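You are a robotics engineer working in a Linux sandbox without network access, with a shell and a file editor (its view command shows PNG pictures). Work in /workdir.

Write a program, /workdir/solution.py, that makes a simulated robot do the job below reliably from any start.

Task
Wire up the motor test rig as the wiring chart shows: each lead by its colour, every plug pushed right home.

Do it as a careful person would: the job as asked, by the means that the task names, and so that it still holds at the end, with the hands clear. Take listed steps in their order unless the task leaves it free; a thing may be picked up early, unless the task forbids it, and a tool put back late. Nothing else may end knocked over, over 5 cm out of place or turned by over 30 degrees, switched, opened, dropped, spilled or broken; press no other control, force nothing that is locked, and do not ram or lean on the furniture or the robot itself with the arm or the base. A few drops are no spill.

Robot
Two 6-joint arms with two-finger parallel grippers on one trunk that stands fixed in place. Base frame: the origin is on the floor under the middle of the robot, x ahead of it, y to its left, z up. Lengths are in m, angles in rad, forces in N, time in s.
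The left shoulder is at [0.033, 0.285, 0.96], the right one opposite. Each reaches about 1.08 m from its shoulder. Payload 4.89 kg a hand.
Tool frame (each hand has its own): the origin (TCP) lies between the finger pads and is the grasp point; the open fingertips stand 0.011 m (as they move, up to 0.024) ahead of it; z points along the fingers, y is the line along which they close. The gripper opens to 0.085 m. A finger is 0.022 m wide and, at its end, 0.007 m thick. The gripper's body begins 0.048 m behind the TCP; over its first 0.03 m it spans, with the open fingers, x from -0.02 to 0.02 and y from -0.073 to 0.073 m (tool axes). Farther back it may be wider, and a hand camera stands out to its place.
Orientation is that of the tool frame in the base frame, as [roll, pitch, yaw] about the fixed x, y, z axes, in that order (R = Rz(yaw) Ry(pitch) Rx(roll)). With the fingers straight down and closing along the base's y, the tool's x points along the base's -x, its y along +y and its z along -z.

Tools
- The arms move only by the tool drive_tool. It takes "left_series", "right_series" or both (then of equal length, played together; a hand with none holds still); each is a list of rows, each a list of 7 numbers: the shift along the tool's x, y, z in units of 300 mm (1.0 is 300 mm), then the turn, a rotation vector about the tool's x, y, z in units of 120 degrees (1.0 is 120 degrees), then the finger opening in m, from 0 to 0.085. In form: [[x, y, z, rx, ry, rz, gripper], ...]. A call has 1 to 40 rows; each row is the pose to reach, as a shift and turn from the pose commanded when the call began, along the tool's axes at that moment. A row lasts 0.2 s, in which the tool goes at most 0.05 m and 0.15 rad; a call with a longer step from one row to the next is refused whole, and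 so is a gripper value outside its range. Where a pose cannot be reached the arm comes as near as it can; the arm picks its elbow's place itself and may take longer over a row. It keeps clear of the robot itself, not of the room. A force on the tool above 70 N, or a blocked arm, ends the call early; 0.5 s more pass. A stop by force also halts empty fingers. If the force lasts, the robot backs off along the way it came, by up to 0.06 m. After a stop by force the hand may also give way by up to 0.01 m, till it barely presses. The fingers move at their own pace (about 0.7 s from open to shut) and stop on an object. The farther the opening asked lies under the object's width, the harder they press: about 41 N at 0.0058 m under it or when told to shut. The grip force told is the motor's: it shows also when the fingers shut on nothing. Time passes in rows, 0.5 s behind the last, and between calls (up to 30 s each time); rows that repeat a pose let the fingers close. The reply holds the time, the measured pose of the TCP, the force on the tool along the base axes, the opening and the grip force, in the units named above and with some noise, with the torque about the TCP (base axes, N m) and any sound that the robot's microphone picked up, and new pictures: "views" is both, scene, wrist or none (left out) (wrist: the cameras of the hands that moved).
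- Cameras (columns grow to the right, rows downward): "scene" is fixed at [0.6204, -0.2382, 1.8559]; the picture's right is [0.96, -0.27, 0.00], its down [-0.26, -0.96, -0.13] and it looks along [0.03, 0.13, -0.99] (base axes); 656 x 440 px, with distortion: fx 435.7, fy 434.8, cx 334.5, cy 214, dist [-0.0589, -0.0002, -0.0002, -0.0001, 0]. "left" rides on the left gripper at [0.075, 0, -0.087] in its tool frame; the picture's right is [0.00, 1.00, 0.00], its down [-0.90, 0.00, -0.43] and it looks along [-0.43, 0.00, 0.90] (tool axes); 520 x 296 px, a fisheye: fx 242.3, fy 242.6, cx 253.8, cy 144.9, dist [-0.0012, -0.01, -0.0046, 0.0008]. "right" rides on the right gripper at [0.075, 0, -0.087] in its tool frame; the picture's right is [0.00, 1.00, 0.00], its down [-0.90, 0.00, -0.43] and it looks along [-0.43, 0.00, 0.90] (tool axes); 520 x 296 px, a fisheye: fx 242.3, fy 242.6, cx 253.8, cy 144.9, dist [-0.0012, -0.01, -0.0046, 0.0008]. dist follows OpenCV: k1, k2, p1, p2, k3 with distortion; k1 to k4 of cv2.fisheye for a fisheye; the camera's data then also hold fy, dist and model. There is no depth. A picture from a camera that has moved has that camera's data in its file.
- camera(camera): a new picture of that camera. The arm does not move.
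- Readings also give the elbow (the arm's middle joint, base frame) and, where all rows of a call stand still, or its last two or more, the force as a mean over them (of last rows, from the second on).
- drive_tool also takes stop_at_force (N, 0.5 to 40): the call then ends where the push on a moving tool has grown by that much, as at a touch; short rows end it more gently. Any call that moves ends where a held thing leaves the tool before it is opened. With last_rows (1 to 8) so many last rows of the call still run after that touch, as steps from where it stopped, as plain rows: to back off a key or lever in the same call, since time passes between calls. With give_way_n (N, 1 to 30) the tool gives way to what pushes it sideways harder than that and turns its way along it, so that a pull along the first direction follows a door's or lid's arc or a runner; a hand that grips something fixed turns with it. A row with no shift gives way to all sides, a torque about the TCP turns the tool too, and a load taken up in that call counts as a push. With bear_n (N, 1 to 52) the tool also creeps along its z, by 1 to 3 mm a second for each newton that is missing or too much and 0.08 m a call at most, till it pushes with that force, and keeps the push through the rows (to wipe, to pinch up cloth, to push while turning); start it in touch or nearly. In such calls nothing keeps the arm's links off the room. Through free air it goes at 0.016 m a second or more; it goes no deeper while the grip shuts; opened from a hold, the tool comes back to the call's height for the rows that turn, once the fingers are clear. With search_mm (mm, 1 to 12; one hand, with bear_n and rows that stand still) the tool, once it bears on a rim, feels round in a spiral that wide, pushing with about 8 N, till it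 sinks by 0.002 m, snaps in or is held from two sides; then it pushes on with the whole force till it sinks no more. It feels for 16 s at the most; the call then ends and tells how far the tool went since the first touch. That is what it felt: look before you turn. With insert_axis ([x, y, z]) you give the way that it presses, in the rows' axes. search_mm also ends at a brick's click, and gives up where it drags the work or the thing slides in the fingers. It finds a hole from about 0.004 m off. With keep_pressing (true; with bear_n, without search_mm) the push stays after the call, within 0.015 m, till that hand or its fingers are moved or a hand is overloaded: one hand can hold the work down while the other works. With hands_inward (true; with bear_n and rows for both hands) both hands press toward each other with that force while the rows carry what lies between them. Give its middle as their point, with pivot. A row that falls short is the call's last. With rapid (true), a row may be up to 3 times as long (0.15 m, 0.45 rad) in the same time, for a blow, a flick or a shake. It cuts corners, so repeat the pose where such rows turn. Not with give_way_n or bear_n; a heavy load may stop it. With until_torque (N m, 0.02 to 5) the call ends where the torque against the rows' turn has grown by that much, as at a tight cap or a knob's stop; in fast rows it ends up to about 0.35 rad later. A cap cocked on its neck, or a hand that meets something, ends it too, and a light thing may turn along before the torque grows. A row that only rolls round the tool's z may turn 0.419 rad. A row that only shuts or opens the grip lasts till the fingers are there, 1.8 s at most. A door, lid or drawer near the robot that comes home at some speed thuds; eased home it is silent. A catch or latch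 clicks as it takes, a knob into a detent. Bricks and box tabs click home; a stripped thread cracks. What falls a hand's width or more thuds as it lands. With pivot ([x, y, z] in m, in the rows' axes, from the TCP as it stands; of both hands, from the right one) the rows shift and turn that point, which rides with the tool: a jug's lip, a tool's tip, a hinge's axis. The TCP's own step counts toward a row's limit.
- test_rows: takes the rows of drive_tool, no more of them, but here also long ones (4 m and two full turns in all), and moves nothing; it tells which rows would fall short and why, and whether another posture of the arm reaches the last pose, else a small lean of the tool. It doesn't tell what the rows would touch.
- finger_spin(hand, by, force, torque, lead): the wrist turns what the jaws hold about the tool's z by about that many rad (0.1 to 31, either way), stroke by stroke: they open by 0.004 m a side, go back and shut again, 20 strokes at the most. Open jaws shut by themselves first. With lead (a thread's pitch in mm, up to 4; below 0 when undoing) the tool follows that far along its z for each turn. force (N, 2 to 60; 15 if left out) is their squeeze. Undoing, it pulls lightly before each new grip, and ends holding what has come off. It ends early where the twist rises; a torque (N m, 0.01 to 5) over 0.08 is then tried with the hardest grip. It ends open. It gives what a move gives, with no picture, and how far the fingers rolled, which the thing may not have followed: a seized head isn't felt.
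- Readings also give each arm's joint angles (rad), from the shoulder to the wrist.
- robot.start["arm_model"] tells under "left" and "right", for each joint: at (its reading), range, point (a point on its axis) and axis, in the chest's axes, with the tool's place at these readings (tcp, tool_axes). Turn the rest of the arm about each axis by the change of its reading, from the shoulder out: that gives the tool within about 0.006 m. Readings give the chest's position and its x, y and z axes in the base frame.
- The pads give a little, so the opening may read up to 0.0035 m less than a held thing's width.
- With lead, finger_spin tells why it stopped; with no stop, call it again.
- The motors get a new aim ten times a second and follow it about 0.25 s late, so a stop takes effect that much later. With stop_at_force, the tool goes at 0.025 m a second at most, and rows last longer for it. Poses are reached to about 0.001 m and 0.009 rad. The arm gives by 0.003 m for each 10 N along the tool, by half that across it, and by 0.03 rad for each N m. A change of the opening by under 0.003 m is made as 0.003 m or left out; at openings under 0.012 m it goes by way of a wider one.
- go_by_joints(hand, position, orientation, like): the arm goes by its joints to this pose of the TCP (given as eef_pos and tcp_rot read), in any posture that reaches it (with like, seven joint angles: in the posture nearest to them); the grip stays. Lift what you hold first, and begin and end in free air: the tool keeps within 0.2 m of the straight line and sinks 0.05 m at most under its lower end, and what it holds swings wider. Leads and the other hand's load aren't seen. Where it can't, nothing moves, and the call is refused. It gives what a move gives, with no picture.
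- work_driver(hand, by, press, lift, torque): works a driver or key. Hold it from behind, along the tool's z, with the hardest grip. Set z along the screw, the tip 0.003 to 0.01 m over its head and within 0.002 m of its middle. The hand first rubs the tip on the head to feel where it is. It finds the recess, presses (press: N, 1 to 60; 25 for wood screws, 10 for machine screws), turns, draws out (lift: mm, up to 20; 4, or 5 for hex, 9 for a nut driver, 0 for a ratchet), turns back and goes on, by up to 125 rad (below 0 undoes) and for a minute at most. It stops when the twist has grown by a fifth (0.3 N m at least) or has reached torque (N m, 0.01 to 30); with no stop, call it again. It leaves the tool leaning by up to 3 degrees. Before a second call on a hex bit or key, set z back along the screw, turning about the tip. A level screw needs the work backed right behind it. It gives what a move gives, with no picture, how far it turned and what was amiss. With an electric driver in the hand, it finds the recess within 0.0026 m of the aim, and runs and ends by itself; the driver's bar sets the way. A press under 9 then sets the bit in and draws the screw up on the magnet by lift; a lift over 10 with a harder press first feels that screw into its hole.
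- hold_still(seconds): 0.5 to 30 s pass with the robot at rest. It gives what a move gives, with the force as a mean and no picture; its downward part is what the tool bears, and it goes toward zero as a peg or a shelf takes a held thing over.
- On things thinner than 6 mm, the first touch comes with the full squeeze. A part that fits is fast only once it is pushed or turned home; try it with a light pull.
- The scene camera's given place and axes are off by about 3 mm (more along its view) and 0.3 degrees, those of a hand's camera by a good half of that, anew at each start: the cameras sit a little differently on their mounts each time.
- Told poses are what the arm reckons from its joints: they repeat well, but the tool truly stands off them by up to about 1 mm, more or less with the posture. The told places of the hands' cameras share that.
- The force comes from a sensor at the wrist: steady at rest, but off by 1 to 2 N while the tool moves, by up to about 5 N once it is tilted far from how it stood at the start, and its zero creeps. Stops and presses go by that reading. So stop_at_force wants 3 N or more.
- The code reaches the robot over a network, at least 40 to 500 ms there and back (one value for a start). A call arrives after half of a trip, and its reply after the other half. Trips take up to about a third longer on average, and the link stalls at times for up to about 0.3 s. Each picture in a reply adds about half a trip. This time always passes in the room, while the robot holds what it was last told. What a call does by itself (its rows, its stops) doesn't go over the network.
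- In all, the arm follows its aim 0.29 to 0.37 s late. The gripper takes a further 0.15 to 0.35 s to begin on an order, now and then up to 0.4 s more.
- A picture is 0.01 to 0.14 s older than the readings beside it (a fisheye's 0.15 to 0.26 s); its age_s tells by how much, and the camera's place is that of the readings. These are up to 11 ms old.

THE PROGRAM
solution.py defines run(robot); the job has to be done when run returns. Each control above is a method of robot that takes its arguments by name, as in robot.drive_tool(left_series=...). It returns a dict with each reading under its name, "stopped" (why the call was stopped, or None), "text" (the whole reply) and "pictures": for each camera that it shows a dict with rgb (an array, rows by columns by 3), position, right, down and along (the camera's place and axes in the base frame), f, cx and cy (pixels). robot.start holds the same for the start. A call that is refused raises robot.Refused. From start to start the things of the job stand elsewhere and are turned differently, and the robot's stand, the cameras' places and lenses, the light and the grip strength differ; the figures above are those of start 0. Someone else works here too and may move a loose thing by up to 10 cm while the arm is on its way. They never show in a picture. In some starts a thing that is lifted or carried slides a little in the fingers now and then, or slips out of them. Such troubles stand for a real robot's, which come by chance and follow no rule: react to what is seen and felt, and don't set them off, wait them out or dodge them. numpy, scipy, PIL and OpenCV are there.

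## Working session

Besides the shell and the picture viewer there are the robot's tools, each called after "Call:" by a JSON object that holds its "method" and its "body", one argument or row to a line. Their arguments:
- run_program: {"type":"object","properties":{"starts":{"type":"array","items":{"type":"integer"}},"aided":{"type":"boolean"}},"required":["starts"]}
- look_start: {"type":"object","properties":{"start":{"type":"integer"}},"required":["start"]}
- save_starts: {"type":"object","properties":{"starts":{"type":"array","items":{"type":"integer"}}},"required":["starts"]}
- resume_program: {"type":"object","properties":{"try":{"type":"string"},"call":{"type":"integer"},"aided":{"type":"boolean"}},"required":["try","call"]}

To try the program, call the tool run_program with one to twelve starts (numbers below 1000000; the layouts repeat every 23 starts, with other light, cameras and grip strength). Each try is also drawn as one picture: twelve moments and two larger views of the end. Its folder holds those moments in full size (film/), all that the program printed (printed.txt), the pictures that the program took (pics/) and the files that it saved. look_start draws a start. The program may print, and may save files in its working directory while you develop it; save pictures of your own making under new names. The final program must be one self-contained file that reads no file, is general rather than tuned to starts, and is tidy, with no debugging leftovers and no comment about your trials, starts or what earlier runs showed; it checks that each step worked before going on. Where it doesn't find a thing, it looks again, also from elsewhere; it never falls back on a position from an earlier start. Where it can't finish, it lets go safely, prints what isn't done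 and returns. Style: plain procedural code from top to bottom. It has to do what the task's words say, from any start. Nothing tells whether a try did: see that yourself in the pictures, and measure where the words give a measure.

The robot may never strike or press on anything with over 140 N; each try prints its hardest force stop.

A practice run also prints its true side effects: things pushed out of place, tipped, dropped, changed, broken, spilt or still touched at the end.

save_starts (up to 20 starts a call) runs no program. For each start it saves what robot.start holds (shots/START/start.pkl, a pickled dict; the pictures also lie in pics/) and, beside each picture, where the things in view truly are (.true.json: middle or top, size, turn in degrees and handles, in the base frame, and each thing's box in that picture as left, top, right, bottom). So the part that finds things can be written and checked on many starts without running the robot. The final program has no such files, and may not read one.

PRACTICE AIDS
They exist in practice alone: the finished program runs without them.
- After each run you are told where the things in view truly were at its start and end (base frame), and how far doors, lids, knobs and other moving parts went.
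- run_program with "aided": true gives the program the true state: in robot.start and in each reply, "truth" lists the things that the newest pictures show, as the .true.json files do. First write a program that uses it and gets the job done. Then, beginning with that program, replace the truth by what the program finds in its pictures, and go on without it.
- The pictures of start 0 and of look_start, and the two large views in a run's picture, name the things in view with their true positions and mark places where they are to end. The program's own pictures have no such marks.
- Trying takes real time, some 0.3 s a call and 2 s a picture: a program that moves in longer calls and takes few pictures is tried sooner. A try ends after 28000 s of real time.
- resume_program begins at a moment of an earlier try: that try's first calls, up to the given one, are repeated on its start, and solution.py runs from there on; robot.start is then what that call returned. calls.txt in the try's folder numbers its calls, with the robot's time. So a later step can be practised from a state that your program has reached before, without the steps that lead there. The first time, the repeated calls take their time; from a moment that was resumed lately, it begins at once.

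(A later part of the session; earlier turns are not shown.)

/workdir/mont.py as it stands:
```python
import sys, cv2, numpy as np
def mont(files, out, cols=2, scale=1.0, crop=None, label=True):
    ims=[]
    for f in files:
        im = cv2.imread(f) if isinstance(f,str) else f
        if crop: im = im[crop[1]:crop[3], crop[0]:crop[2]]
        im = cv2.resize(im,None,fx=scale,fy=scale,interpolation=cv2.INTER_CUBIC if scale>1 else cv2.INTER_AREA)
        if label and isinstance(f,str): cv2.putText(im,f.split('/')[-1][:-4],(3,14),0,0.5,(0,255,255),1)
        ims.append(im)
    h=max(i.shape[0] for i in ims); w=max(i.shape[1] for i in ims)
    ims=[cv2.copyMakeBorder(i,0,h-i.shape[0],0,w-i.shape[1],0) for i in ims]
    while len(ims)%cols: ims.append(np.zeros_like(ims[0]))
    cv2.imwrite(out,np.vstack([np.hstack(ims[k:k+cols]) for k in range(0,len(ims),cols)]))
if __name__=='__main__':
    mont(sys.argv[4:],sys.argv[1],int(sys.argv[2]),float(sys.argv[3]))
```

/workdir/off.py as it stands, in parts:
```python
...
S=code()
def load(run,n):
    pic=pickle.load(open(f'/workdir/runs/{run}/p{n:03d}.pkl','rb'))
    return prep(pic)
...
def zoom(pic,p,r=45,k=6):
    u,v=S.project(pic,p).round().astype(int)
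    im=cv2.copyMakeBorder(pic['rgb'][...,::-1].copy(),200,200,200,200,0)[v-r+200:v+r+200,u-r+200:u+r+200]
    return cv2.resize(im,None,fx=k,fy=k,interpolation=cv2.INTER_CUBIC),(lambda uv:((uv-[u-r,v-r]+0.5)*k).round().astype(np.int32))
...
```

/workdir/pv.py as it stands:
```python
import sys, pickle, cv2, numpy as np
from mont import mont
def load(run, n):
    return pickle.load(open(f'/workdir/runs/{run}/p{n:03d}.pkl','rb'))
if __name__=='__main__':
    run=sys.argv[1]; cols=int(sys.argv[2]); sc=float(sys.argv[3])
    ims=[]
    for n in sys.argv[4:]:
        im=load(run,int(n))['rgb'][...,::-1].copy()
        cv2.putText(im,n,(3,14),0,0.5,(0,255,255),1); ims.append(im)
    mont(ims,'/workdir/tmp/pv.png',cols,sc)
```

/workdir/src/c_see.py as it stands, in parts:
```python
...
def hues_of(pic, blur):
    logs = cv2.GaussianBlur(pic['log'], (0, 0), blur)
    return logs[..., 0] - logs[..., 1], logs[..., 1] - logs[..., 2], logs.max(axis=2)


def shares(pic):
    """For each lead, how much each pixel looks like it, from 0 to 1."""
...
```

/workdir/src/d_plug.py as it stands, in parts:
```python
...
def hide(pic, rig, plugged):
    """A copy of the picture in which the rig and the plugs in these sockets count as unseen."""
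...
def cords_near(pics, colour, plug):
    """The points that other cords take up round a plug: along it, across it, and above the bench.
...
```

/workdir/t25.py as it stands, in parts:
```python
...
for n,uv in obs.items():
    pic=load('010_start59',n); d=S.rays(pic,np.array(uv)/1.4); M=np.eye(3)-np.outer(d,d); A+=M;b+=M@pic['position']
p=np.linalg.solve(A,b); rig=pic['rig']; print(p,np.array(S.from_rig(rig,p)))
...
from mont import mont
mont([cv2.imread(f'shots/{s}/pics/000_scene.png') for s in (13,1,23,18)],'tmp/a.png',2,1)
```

```bash
cd /workdir && awk '/ROUND 3 /,/ROUND 5 /' runs/010_start57/log.txt | cut -c1-210 | sed -n 6,24p; grep -n 'pop\|inspect\|^socket' runs/010_start57/log.txt | cut -c1-100; python3 pv.py 010_start57 2 1.4 29 30 31 33
```

```text
      c79 t155.9 r [ 0.774 -0.079  0.788] e[ 0.7 -0.5 -0.8] r[-6. -5. -2.] F[ 0. -0. -0.] w0.0260 
      c80 t158.6 r [ 0.774 -0.079  0.768] e[ 0.7 -0.4 -0.5] r[-4. -6. -1.] F[ 1. -0. -0.] w0.0260 
      c81 t161.9 r [ 0.742 -0.064  0.768] e[ 0.8 -0.6 -0.1] r[-4. -9. -8.] F[ 3. -0.  0.] w0.0260 
  p031 down r black [ 0.748 -0.067  0.748 -0.449 -0.001] ov 0.76 err [-2.1 -0.6  1.4  0.3 -0.1]
off [-0.0004 -0.0005 -0.    ] 2
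      c83 t164.7 r [ 0.743 -0.063  0.768] e[ 1.5 -0.4 -0.6] r[-4. -9. -9.] F[ 2.  0. -0.] w0.0141 
take held [0.25, 0.45, 0.1, 0.6]
      c84 t166.5 r [ 0.733 -0.059  0.772] e[-74.8 238.3 -40.2] r[   8.  -11. -472.] F[ 7. -0.  1.] w0.0141 stopped in row 2 (right hand): the force on the tool changed by as much as was asked; the 
      TEXT ['heard: pop'] 'pop'
      c85 t169.5 r [ 0.71  -0.057  0.809] e[-1.5 -0.8 -1.4] r[-1.  1. -1.] F[ 2. -0. -1.] w0.0141 
      c86 t171.0 r [ 0.711 -0.057  0.789] e[-1.2 -1.  -1.3] r[-1.  1. -1.] F[ 1. -0. -1.] w0.0141 
      c87 t173.7 r [ 0.711 -0.057  0.771] e[-1.4 -0.9  0.4] r[-3.  2. -2.] F[ 0. -1.  1.] w0.0141 
      c88 t175.6 r [ 0.71  -0.057  0.769] e[-1.7 -1.  -1.3] r[-3.  2.  7.] F[ 0. -1.  0.] w0.0260 
      c89 t177.5 r [ 0.71  -0.057  0.86 ] e[-1.5 -0.9 -1.2] r[-3.  2.  7.] F[-0. -0. -1.] w0.0260 
      c90 t179.0 r [ 0.71  -0.057  0.86 ] e[-1.5 -0.8 -1.4] r[-3.  2.  7.] F[ 0. -0. -1.] w0.0260 
      c91 t180.5 r [ 0.71  -0.057  0.86 ] e[-1.5 -0.8 -1.3] r[-3.  2.  7.] F[ 0. -0. -1.] w0.0260 
      c92 t183.6 l [0.659 0.248 0.979] e[-2.2 -0.8 -2.4] r[  4. -11.  -0.] F[0. 0. 0.] w0.0853 r [ 0.661 -0.352  0.981] e[ 0.3 -0.7 -0.4] r[-2.  5.  3.] F[-0. -0. -0.] w0.0853 
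ROUND 4 missing set() tries {9: 1, 3: 1, 4: 1, 8: 1}
socket 6 blue [ 0.659 -0.334  0.748  0.117  0.   ]
9:socket 9 green [ 0.73  -0.231  0.748  0.387  0.   ]
41:socket 3 black [ 0.78  -0.001  0.748 -0.458  0.   ]
63:socket 4 green [ 0.705 -0.166  0.748  0.791  0.   ]
89:socket 8 black [ 0.749 -0.065  0.748 -0.452  0.   ]
101:      TEXT ['heard: pop'] 'pop'
111:socket 6 blue [ 0.659 -0.334  0.748  0.117  0.   ]
136:socket 8 black [ 0.716 -0.059  0.748 -0.405  0.   ]
151:socket 8 black [ 0.712 -0.063  0.748 -0.553  0.   ]
175:socket 5 yellow [ 0.74   0.084  0.748 -0.129  0.   ]
200:socket 2 red [ 0.78   0.283  0.748 -0.264  0.   ]
223:socket 1 red [0.8   0.343 0.748 0.79  0.   ]
245:socket 1 red [0.77  0.226 0.748 0.718 0.   ]
268:socket 0 yellow [0.758 0.145 0.748 0.948 0.   ]
292:socket 7 blue [ 0.656 -0.398  0.748 -1.392  0.   ]
328:  p083 inspect 0 -0.00011507857992978585 l yellow [ 0.844  0.249  0.793 -0.001  0.   ] ov 0.00 e
330:  p084 inspect 1 -0.0006657537941724308 l red [ 0.844  0.193  0.793 -0.001  0.   ] ov 0.00 err [
332:  p085 inspect 2 -0.0007572695964203485 l red [ 0.844  0.102  0.793 -0.001  0.   ] ov 0.00 err [
334:  p086 inspect 3 -0.002370003246249721 l black [ 0.844  0.046  0.793 -0.001  0.   ] ov 0.00 err 
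337:  p087 inspect 4 None l green [ 0.844 -0.01   0.793 -0.001  0.   ] ov 0.00 err [  43.4 -105.6   
339:  p088 inspect 4 None l green [ 0.844 -0.01   0.793 -0.001  0.   ] ov 0.00 err [  43.4 -105.6   
341:  p089 inspect 4 None l green [ 0.844 -0.01   0.793 -0.001  0.   ] ov 0.00 err [  43.4 -105.6   
343:  p090 inspect 5 0.0010377571928066702 r yellow [ 0.844 -0.102  0.793 -0.001  0.   ] ov 0.00 err
345:  p091 inspect 6 -0.0010770203337823643 r blue [ 0.844 -0.158  0.793 -0.001  0.   ] ov 0.00 err 
347:  p092 inspect 7 -0.0009549149663569297 r blue [ 0.843 -0.243  0.793 -0.001  0.   ] ov 0.00 err 
349:  p093 inspect 8 -0.0012052697041764447 r black [ 0.843 -0.297  0.793 -0.001  0.   ] ov 0.00 err
351:  p094 inspect 9 -0.0009182336134647209 r green [ 0.843 -0.351  0.793 -0.001  0.   ] ov 0.00 err
354:socket 4 green [0.73  0.009 0.748 1.03  0.   ]
377:socket 4 green [ 0.71  -0.036  0.748  0.961  0.   ]
398:socket 4 green [ 0.653 -0.086  0.748  0.792  0.   ]
421:  p109 inspect 0 -0.00021577919958978495 l yellow [ 0.844  0.249  0.793 -0.001  0.   ] ov 0.00 e
425:  p110 inspect 1 -0.0007385379764257294 l red [ 0.844  0.193  0.793 -0.001  0.   ] ov 0.00 err [
427:  p111 inspect 2 -0.0008210808145777473 l red [ 0.844  0.102  0.793 -0.001  0.   ] ov 0.00 err [
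429:  p112 inspect 3 -0.002180009250762425 l black [ 0.844  0.046  0.793 -0.001  0.   ] ov 0.00 err 
431:  p113 inspect 4 -0.000536782921343279 l green [ 0.844 -0.01   0.793 -0.001  0.   ] ov 0.00 err 
434:  p114 inspect 5 0.000336494649108645 r yellow [ 0.844 -0.102  0.793 -0.001  0.   ] ov 0.00 err 
436:  p115 inspect 6 -0.0012710229018065497 r blue [ 0.844 -0.158  0.793 -0.001  0.   ] ov 0.00 err 
438:  p116 inspect 7 -0.0008333163999963596 r blue [ 0.843 -0.243  0.793 -0.001  0.   ] ov 0.00 err 
440:  p117 inspect 8 -0.0012122674240751634 r black [ 0.843 -0.297  0.793 -0.001  0.   ] ov 0.00 err
442:  p118 inspect 9 -0.0011639638947481164 r green [ 0.843 -0.351  0.793 -0.001  0.   ] ov 0.00 err
```

View /workdir/tmp/pv.png

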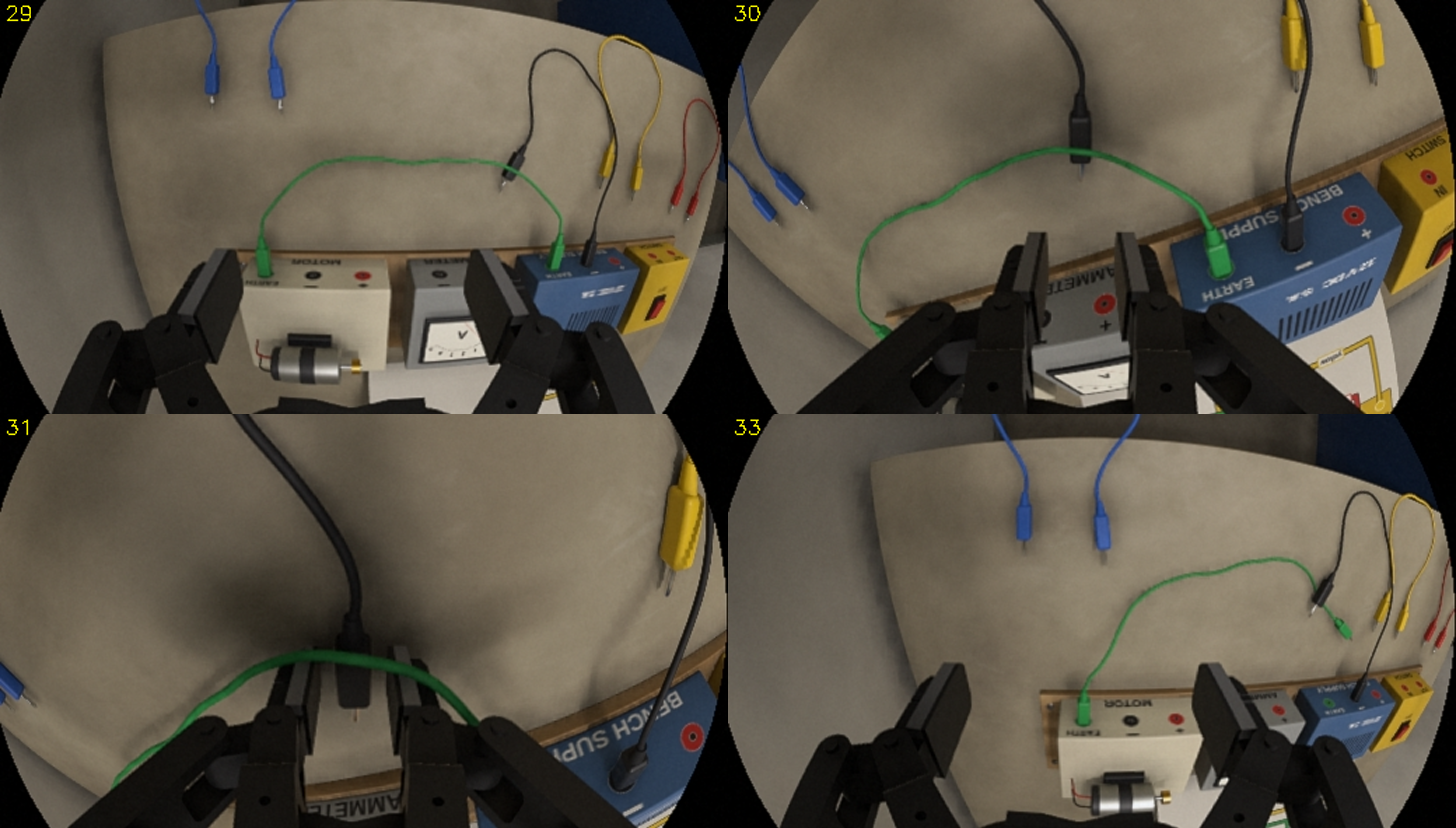

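```bash
cd /workdir && cat > t26.py <<'E'
from off import *
from mont import mont
import sys,re
def case(run,n):
    t=open(f'runs/{run}/log.txt').read()
    m=re.search(rf'p{n:03d} high (\w) (\w+) \[(.*?)\]',t); colour=m[2]; plug=np.array(m[3].split(),float); plug[4]=0
    pics=[load(run,k) for k in (n,n-2,n-1)]
    pics=[S.hide(p,p['rig'],p['plugged']) for p in pics]
    plug[2]=pics[0]['rigs'][pics[0]['hand']][2]-S.SOCKET_HEIGHT+S.HALF_WIDTH
    return pics,colour,plug
if __name__=='__main__':
  ims=[]
  for run,n in (('010_start64',38),('010_start64',72),('010_start64',76),('010_start64',86),('010_start57',62),('010_start57',97),('010_start57',101),('010_start47',57),('010_start47',11),('010_start59',61)):
    pics,colour,plug=case(run,n); c=S.cords_near(pics,colour,plug)
    im,f=zoom(pics[0],plug[:3],r=80,k=2)
    top=np.zeros((320,130,3),np.uint8)+60
    for x,y,z in c[np.argsort(c[:,2])]: cv2.rectangle(top,(int(65+y*2600-3),int(150+x*2600-3)),(int(65+y*2600+3),int(150+x*2600+3)),(int(255-z*5000),200,int(z*5000)),-1)
    cv2.rectangle(top,(65-18,150-44),(65+18,150+44),(255,255,255),1)
    cv2.putText(im,f'{run[-2:]} {n}',(3,14),0,0.5,(0,255,255),1)
    ims.append(np.hstack([im,top]))
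  mont(ims,'tmp/a.png',3,1.1)
E
python3 t26.py
```

```text
(no output)
```

View /workdir/tmp/a.png

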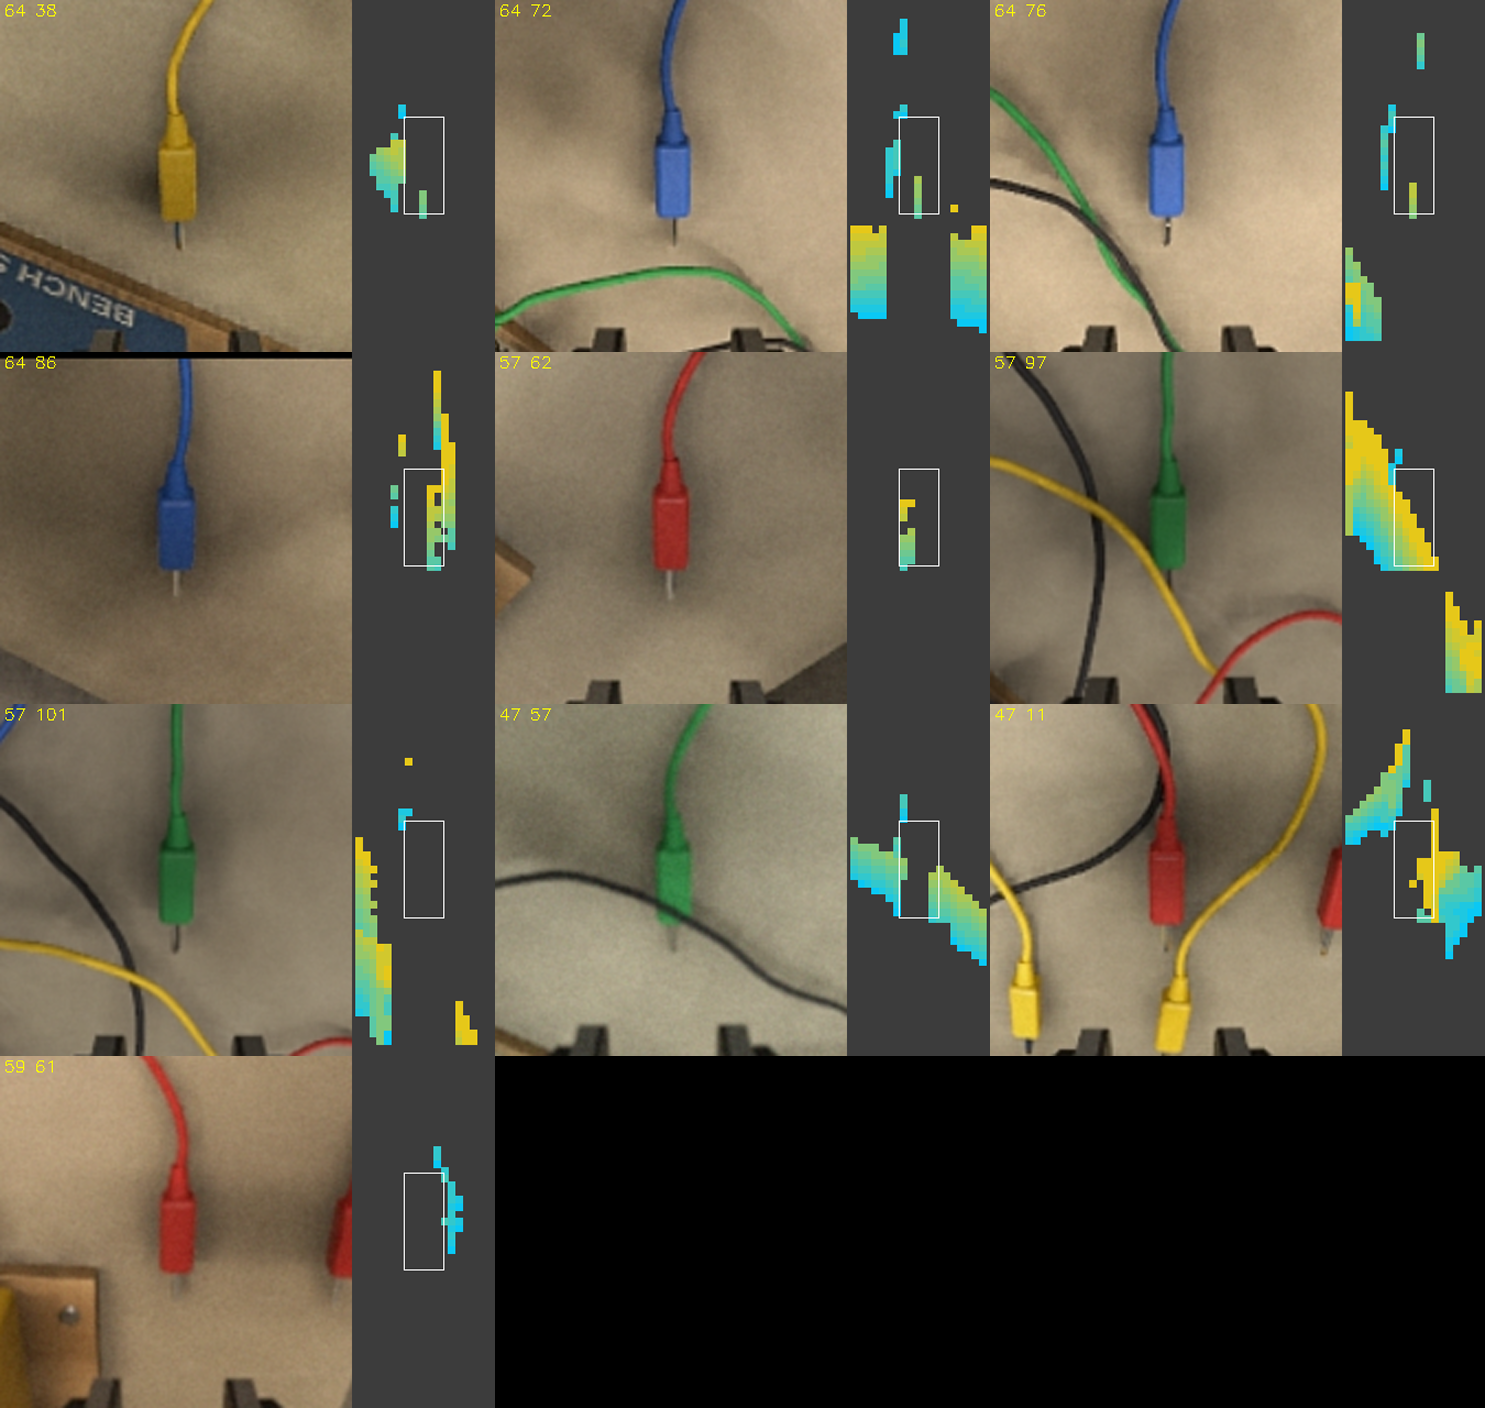

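```bash
cd /workdir && cat > t27.py <<'E'
from t26 import *
ims=[]
for run,n in (('010_start64',38),('010_start64',72),('010_start64',86),('010_start57',62),('010_start57',97),('010_start57',101),('010_start47',57),('010_start47',11),('010_start59',61),('010_start57',30)):
    pics,colour,plug=case(run,n); pic=pics[0]
    rg,gb,light=S.hues_of(pic,0.6)
    rg2,gb2,_=S.hues_of(pic,1.2)
    around = cv2.morphologyEx(light, cv2.MORPH_CLOSE, cv2.getStructuringElement(cv2.MORPH_ELLIPSE, (11, 11)))
    def z(a,lo,hi):
        a=np.clip((a-lo)/(hi-lo),0,1)*255
        return zoom(dict(pic,rgb=cv2.applyColorMap(a.astype(np.uint8),cv2.COLORMAP_TURBO)[...,::-1]),plug[:3],r=60,k=2)[0]
    ims.append(np.vstack([zoom(pic,plug[:3],r=60,k=2)[0],z(S.shares(pic)['black'],0,1),z(1-np.exp(light-around),0,0.6),z(-(rg2+gb2),-0.3,0.5)]))
cv2.imwrite('tmp/a.png',cv2.resize(np.hstack(ims),None,fx=.75,fy=.75,interpolation=cv2.INTER_AREA))
E
python3 t27.py
```

```text
(no output)
```

View /workdir/tmp/a.png

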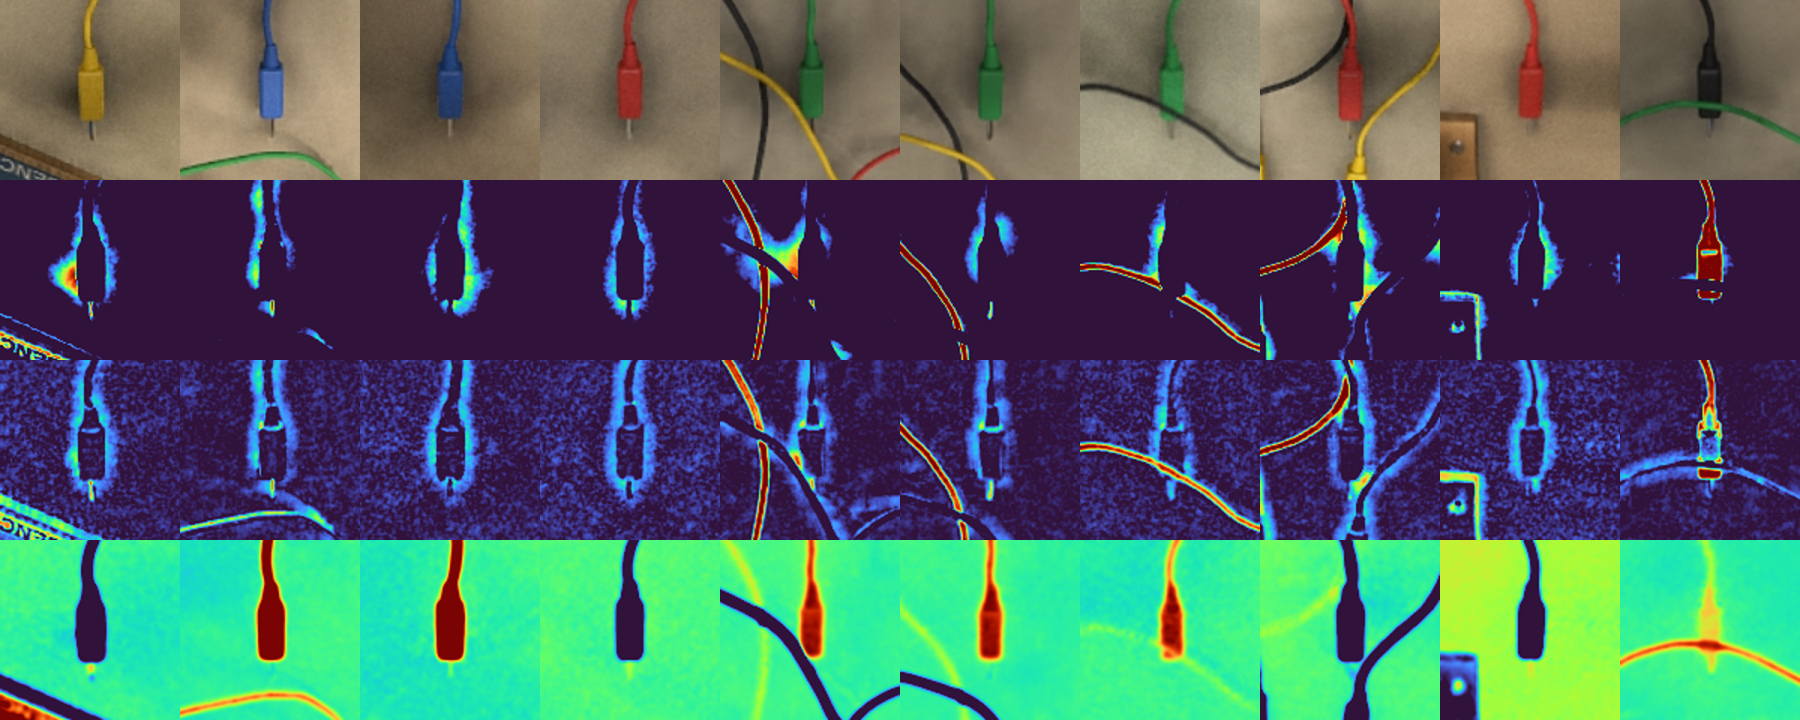

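```bash
cd /workdir && cat > t27.py <<'E'
from t26 import *
ims=[]
for run,n in (('010_start64',38),('010_start64',72),('010_start64',86),('010_start57',62),('010_start57',97),('010_start57',101),('010_start47',57),('010_start47',11),('010_start59',61),('010_start57',30)):
    pics,colour,plug=case(run,n); pic=pics[0]
    def z(pic,a,lo,hi,r=60,k=2):
        a=np.clip((a-lo)/(hi-lo),0,1)*255
        return zoom(dict(pic,rgb=cv2.applyColorMap(a.astype(np.uint8),cv2.COLORMAP_TURBO)[...,::-1]),plug[:3],r=r,k=k)[0]
    def hat(pic,k):
        logs=cv2.GaussianBlur(pic['log'],(0,0),0.6)
        around = cv2.morphologyEx(logs.min(2), cv2.MORPH_CLOSE, cv2.getStructuringElement(cv2.MORPH_ELLIPSE, (k, k)))
        return 1-np.exp(logs.max(2)-around)
    far=min(pics[1:],key=lambda p:np.linalg.norm(p['position']-plug[:3]))
    ims.append(np.vstack([zoom(pic,plug[:3],r=60,k=2)[0],z(pic,hat(pic,13),0,0.6),z(pic,hat(pic,25),0,0.6),z(far,hat(far,25),0,0.6,40,3)]))
cv2.imwrite('tmp/a.png',cv2.resize(np.hstack(ims),None,fx=.7,fy=.7,interpolation=cv2.INTER_AREA))
E
python3 t27.py
```

```text
(no output)
```

View /workdir/tmp/a.png

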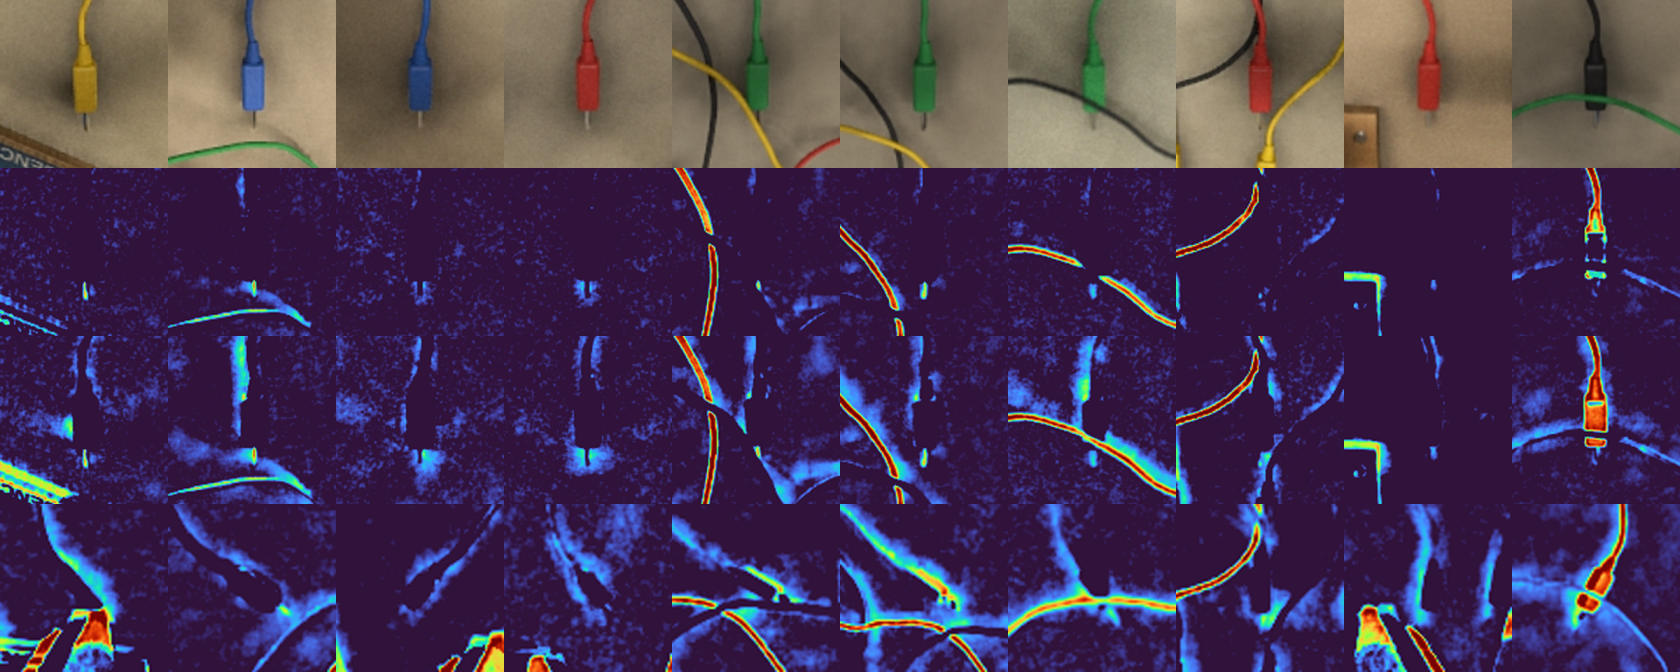

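```bash
cd /workdir && wc -l src/*.py && cat build.sh sub.py && cat src/a_head.py src/b_arm.py
```

```text
  142 src/a_head.py
  112 src/b_arm.py
  177 src/c_see.py
  169 src/d_plug.py
   60 src/e_plan.py
  453 src/f_job.py
   71 src/z_dev.py
 1184 total
#!/bin/bash
cd /workdir; if [ "$1" = final ]; then cat src/[a-y]_*.py > solution.py; else cat src/[a-z]_*.py > solution.py; fi; python3 -m py_compile solution.py
def sub(path, old, new):
    path='/workdir/src/'+path
    s=open(path).read()
    assert s.count(old)==1, (path, s.count(old), old)
    open(path,'w').write(s.replace(old,new))
def redo(path, name, new):
    """replace a whole top-level function"""
    import re
    path='/workdir/src/'+path
    s=open(path).read()
    m=re.search(r'^def '+name+r'\(.*?(?=^def |^# ---|\Z)', s, re.S|re.M)
    assert m, name
    open(path,'w').write(s[:m.start()]+(new.strip('\n')+'\n\n\n' if new.strip() else '')+s[m.end():])
"""Wire up the motor test rig as its wiring chart shows.

The hand cameras find the row of sockets, the chart and the plugs. One plug at
a time is taken from above by its flat sides, carried level to its socket and
pushed home; every step is checked by sight or by feel before the next.

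A plug's pose is [x, y, z, yaw, pitch] of the middle of its body; the rig's is
[x, y, z, yaw] of its leftmost socket; a tool's is (position, rotation matrix).
"""
from collections import Counter
from functools import lru_cache
from itertools import permutations, product
from types import SimpleNamespace

import cv2
import numpy as np
from scipy.optimize import least_squares
from scipy.signal import find_peaks
from scipy.spatial.transform import Rotation

HANDS = ('left', 'right')
SIDE = {'left': 1, 'right': -1}
UP = np.array([0.0, 0.0, 1.0])

# The rig's make: its sockets from left to right.
RING_COLOURS = ['red', 'red', 'red', 'black', 'green', 'red', 'black', 'red', 'black', 'green']
RING_PLACES = np.array([0, 0.056, 0.147, 0.203, 0.259, 0.350, 0.406, 0.491, 0.545, 0.599])
SOCKET_HEIGHT = 0.0518

# The bench, measured from the rig. A bin stands at its left end and a wall at its right.
BENCH_DEPTH, BENCH_SPAN, BIN_HEIGHT = 0.285, (-0.19, 0.81), 0.11
WRIST_LIMIT = 0.775

# The leads' make. Hues are (log red/green, log green/blue) against the bench top.
COLOURS = ['red', 'yellow', 'black', 'green', 'blue']
HUES = {'red': (1.0, -0.05), 'green': (-0.85, 0.4), 'blue': (-0.54, -0.72), 'yellow': (0.06, 1.05)}
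HALF_LENGTH, HALF_WIDTH, PIN, CORD_LENGTH = 0.017, 0.007, 0.018, 0.44

# How much red, green and blue light the chart's inks take from the paper, in the order of COLOURS.
INKS = np.array([(0.25, 0.67, 0.7), (0.16, 0.28, 0.95), (0.56, 0.58, 0.59), (0.68, 0.37, 0.63), (0.76, 0.61, 0.22)])


def box(*spans):
    return np.array(list(product(*spans)), float)


def cone(*rings):
    return np.array([[x, r * np.cos(a), r * np.sin(a)] for x, r in rings for a in np.arange(8) * np.pi / 4])


# A plug's parts as the corners of convex solids, x along its pin.
BODY = np.array([corner + 0.0033 * np.sign(corner) * out / np.linalg.norm(out)
                 for corner in box((-0.0147, 0.014), (-0.0038, 0.0038), (-0.0038, 0.0038))
                 for out in box((0, 1), (0, 1), (0, 1))[1:]])
SLEEVE = cone((-0.017, 0.0054), (-0.031, 0.003))
NOSE = cone((0.019, 0.0035), (0.037, 0.0035))
TAIL = cone((-0.032, 0.005), (-0.046, 0.011))

WIDE, AJAR = 0.085, 0.026
PLUG_LEANS, CORD_LEANS = (0.25, 0.45, 0.1, 0.6), (0.0, 0.25, -0.25, 0.45, -0.45, 0.6, -0.6)
NO_CORDS = np.zeros((0, 3))
ROUNDS = 60


# ---------------------------------------------------------------- geometry

def heading(yaw):
    """The level directions ahead and to the left of this yaw."""
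    return np.array([np.cos(yaw), np.sin(yaw), 0.0]), np.array([-np.sin(yaw), np.cos(yaw), 0.0])


def wrap(angle):
    return (angle + np.pi) % (2 * np.pi) - np.pi


def axes_of(yaw, pitch=0.0):
    """Columns: ahead (raised by pitch), left, up."""
    ahead, left = heading(yaw)
    c, s = np.cos(pitch), np.sin(pitch)
    return np.array([c * ahead + s * UP, left, c * UP - s * ahead]).T


def tool_axes(yaw, lean):
    """Fingers down and leaning ahead, the camera behind them."""
    return axes_of(yaw, lean) * [-1, 1, -1]


def tip_reach(width):
    """How far the fingertips stand ahead of the TCP at this opening."""
    return 0.011 + 0.013 * np.sqrt(max(0.0, 1 - (width / WIDE) ** 2))


def sockets_of(rig):
    return rig[:3] - np.outer(RING_PLACES, heading(rig[3])[1])


def before_rig(rig, along, back, up):
    """The point so far along the row of sockets, back from it and above the bench."""
    ahead, left = heading(rig[3])
    along, back, up = (np.asarray(v)[..., None] for v in (along, back, up))
    return rig[:3] - along * left - back * ahead + (up - SOCKET_HEIGHT) * UP


def from_rig(rig, points):
    """The reverse: along, back and up of these points."""
    ahead, left = heading(rig[3])
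    return (rig[:3] - points) @ left, (rig[:3] - points) @ ahead, points[..., 2] - rig[2] + SOCKET_HEIGHT


def in_socket(rig, index, depth=PIN):
    """The pose of a plug whose pin is so deep in this socket."""
    return np.r_[before_rig(rig, RING_PLACES[index], HALF_LENGTH + PIN - depth, SOCKET_HEIGHT), rig[3], 0]


def project(pic, points):
    """Base frame points to pixels of a hand camera."""
    q = (points - pic['position']) @ pic['axes'].T
    k = pic['dist']
    rho = np.hypot(q[..., 0], q[..., 1]) + 1e-12
    t = np.minimum(np.arctan2(rho, q[..., 2]), 1.6)
    t2 = t * t
    s = t * (1 + t2 * (k[0] + t2 * (k[1] + t2 * (k[2] + t2 * k[3])))) / rho
    return np.stack([pic['f'] * q[..., 0] * s + pic['cx'], pic['fy'] * q[..., 1] * s + pic['cy']], -1)


def rays(pic, pixels):
    """Pixels of a hand camera to directions in the base frame."""
    x, y = (pixels[..., 0] - pic['cx']) / pic['f'], (pixels[..., 1] - pic['cy']) / pic['fy']
    k = pic['dist']
    t = r = np.hypot(x, y) + 1e-12
    for _ in range(8):
        t2 = t * t
        t = np.minimum(r / (1 + t2 * (k[0] + t2 * (k[1] + t2 * (k[2] + t2 * k[3])))), 1.6)
    return np.stack([x / r * np.sin(t), y / r * np.sin(t), np.cos(t)], -1) @ pic['axes']


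def sample(pic, image, points):
    """The image's values at a grid of points; zero outside the picture."""
    uv = project(pic, points).astype(np.float32)
    return cv2.remap(image, uv[..., 0], uv[..., 1], cv2.INTER_LINEAR)


# ---------------------------------------------------------------- the arms

def tool_pose(w, hand):
    return np.array(w.now[hand + '_eef_pos']), Rotation.from_euler('xyz', w.now[hand + '_tcp_rot']).as_matrix()


def opening(w, hand):
    return w.now[hand + '_gripper_width']


def force(w, hand):
    mean = w.now.get(hand + '_mean force')
    return np.array(w.now[hand + '_contact_force'] if mean is None or w.now['stopped'] else mean)


def arm_pose(w, hand, joints):
    """The tool's pose, the Jacobian and the wrist's place at these joint angles."""
    model = w.robot.start['arm_model'][hand]
    R, t = np.array(w.now['chest axes']).T, np.array(w.now['chest position'])
    points, axes = [], []
    turns = Rotation.from_rotvec(np.array(model['axis']) * (joints - model['at'])[:, None]).as_matrix()
    for point, axis, turn in zip(np.array(model['point']), model['axis'], turns):
        points.append(R @ point + t)
        axes.append(R @ axis)
        t, R = t + R @ (point - turn @ point), R @ turn
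    tcp = R @ model['tcp'] + t
    return tcp, R @ np.array(model['tool_axes']).T, np.r_[np.cross(axes, tcp - points).T, np.array(axes).T], points[4]


def ease(w, hand, pose):
    """How far the elbow is bent at this pose; 0 where it is out of reach or the wrist would meet the wall."""
    model = w.robot.start['arm_model'][hand]
    joints = np.array(model['at'])
    low, high = np.array(model['range']).T
    for _ in range(50):
        p, R, J, wrist = arm_pose(w, hand, joints)
        error = np.r_[pose[0] - p, Rotation.from_matrix(pose[1] @ R.T).as_rotvec()]
        if np.abs(error).max() < 1e-3:
            return joints[3] * (abs(joints[6]) < high[6] - 0.15 and from_rig(w.rig, wrist)[0] < WRIST_LIMIT)
        change = J.T @ np.linalg.solve(J @ J.T + 1e-4 * np.eye(6), error)
        joints = np.clip(joints + change * min(1, 0.3 / np.abs(change).max()), low, high)
    return 0.0


def can_reach(w, hand, *poses):
    return all(ease(w, hand, pose) > 0.4 for pose in poses)


def yaw_and_lean(R):
    return np.arctan2(-R[0, 1], R[1, 1]), np.arctan2(-R[2, 0], -R[2, 2])


def between(start, poses, step):
    """Poses a row apart. The yaw never passes through 'backwards', where the wrist's range ends."""
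    out = []
    for end in poses:
        a, b = np.array(yaw_and_lean(start[1])), np.array(yaw_and_lean(end[1]))
        turn = 0.135 * min(1, step / 0.02)
        n = max(1, int(np.ceil(max(np.linalg.norm(end[0] - start[0]) / step, np.linalg.norm(b - a) / turn))))
        out += [(start[0] + (end[0] - start[0]) * t, tool_axes(*(a + (b - a) * t))) for t in np.arange(1, n) / n]
        out.append(end)
        start = end
    return out


def drive(w, paths, grips=None, step=0.04, hold=2, **options):
    """Lead each hand through its poses. Tells whether nothing stopped it."""
    w.grip.update(grips or {})
    series = {hand: between(w.aim[hand], poses, step) for hand, poses in paths.items()}
    length = max(map(len, series.values())) + hold
    for first in range(0, length, 40):
        last = min(first + 40, length)
        rows = {}
        for hand, poses in series.items():
            p0, R0 = w.aim[hand]
            part = [poses[min(i, len(poses) - 1)] for i in range(first, last)]
            rows[hand + '_series'] = [
                [*(R0.T @ (p - p0) / 0.3).tolist(),
                 *(Rotation.from_matrix(R0.T @ R).as_rotvec() / np.radians(120)).tolist(), float(w.grip[hand])]
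                for p, R in part]
            w.aim[hand] = part[-1]
        w.now = w.robot.drive_tool(**rows, **options)
        w.snapped |= 'snap' in str(w.now.get('heard'))
        if w.now['stopped']:
            for hand in paths:
                w.aim[hand] = tool_pose(w, hand)
            return False
    return True


def move(w, hand, *poses, grip=None, **options):
    return drive(w, {hand: poses}, None if grip is None else {hand: grip}, **options)


def shifted(pose, shift):
    return pose[0] + shift, pose[1]


def set_grip(w, hand, width):
    return move(w, hand, w.aim[hand], grip=width)


def settle(w, hand, pose):
    """After a stop the commanded pose is known only roughly: correct it by where the hand came to rest."""
    for _ in range(2):
        p, R = tool_pose(w, hand)
        if np.linalg.norm(p - pose[0]) < 0.0009 and Rotation.from_matrix(R.T @ pose[1]).magnitude() < 0.012:
            break
        w.aim[hand] = p, R
        move(w, hand, pose)
```

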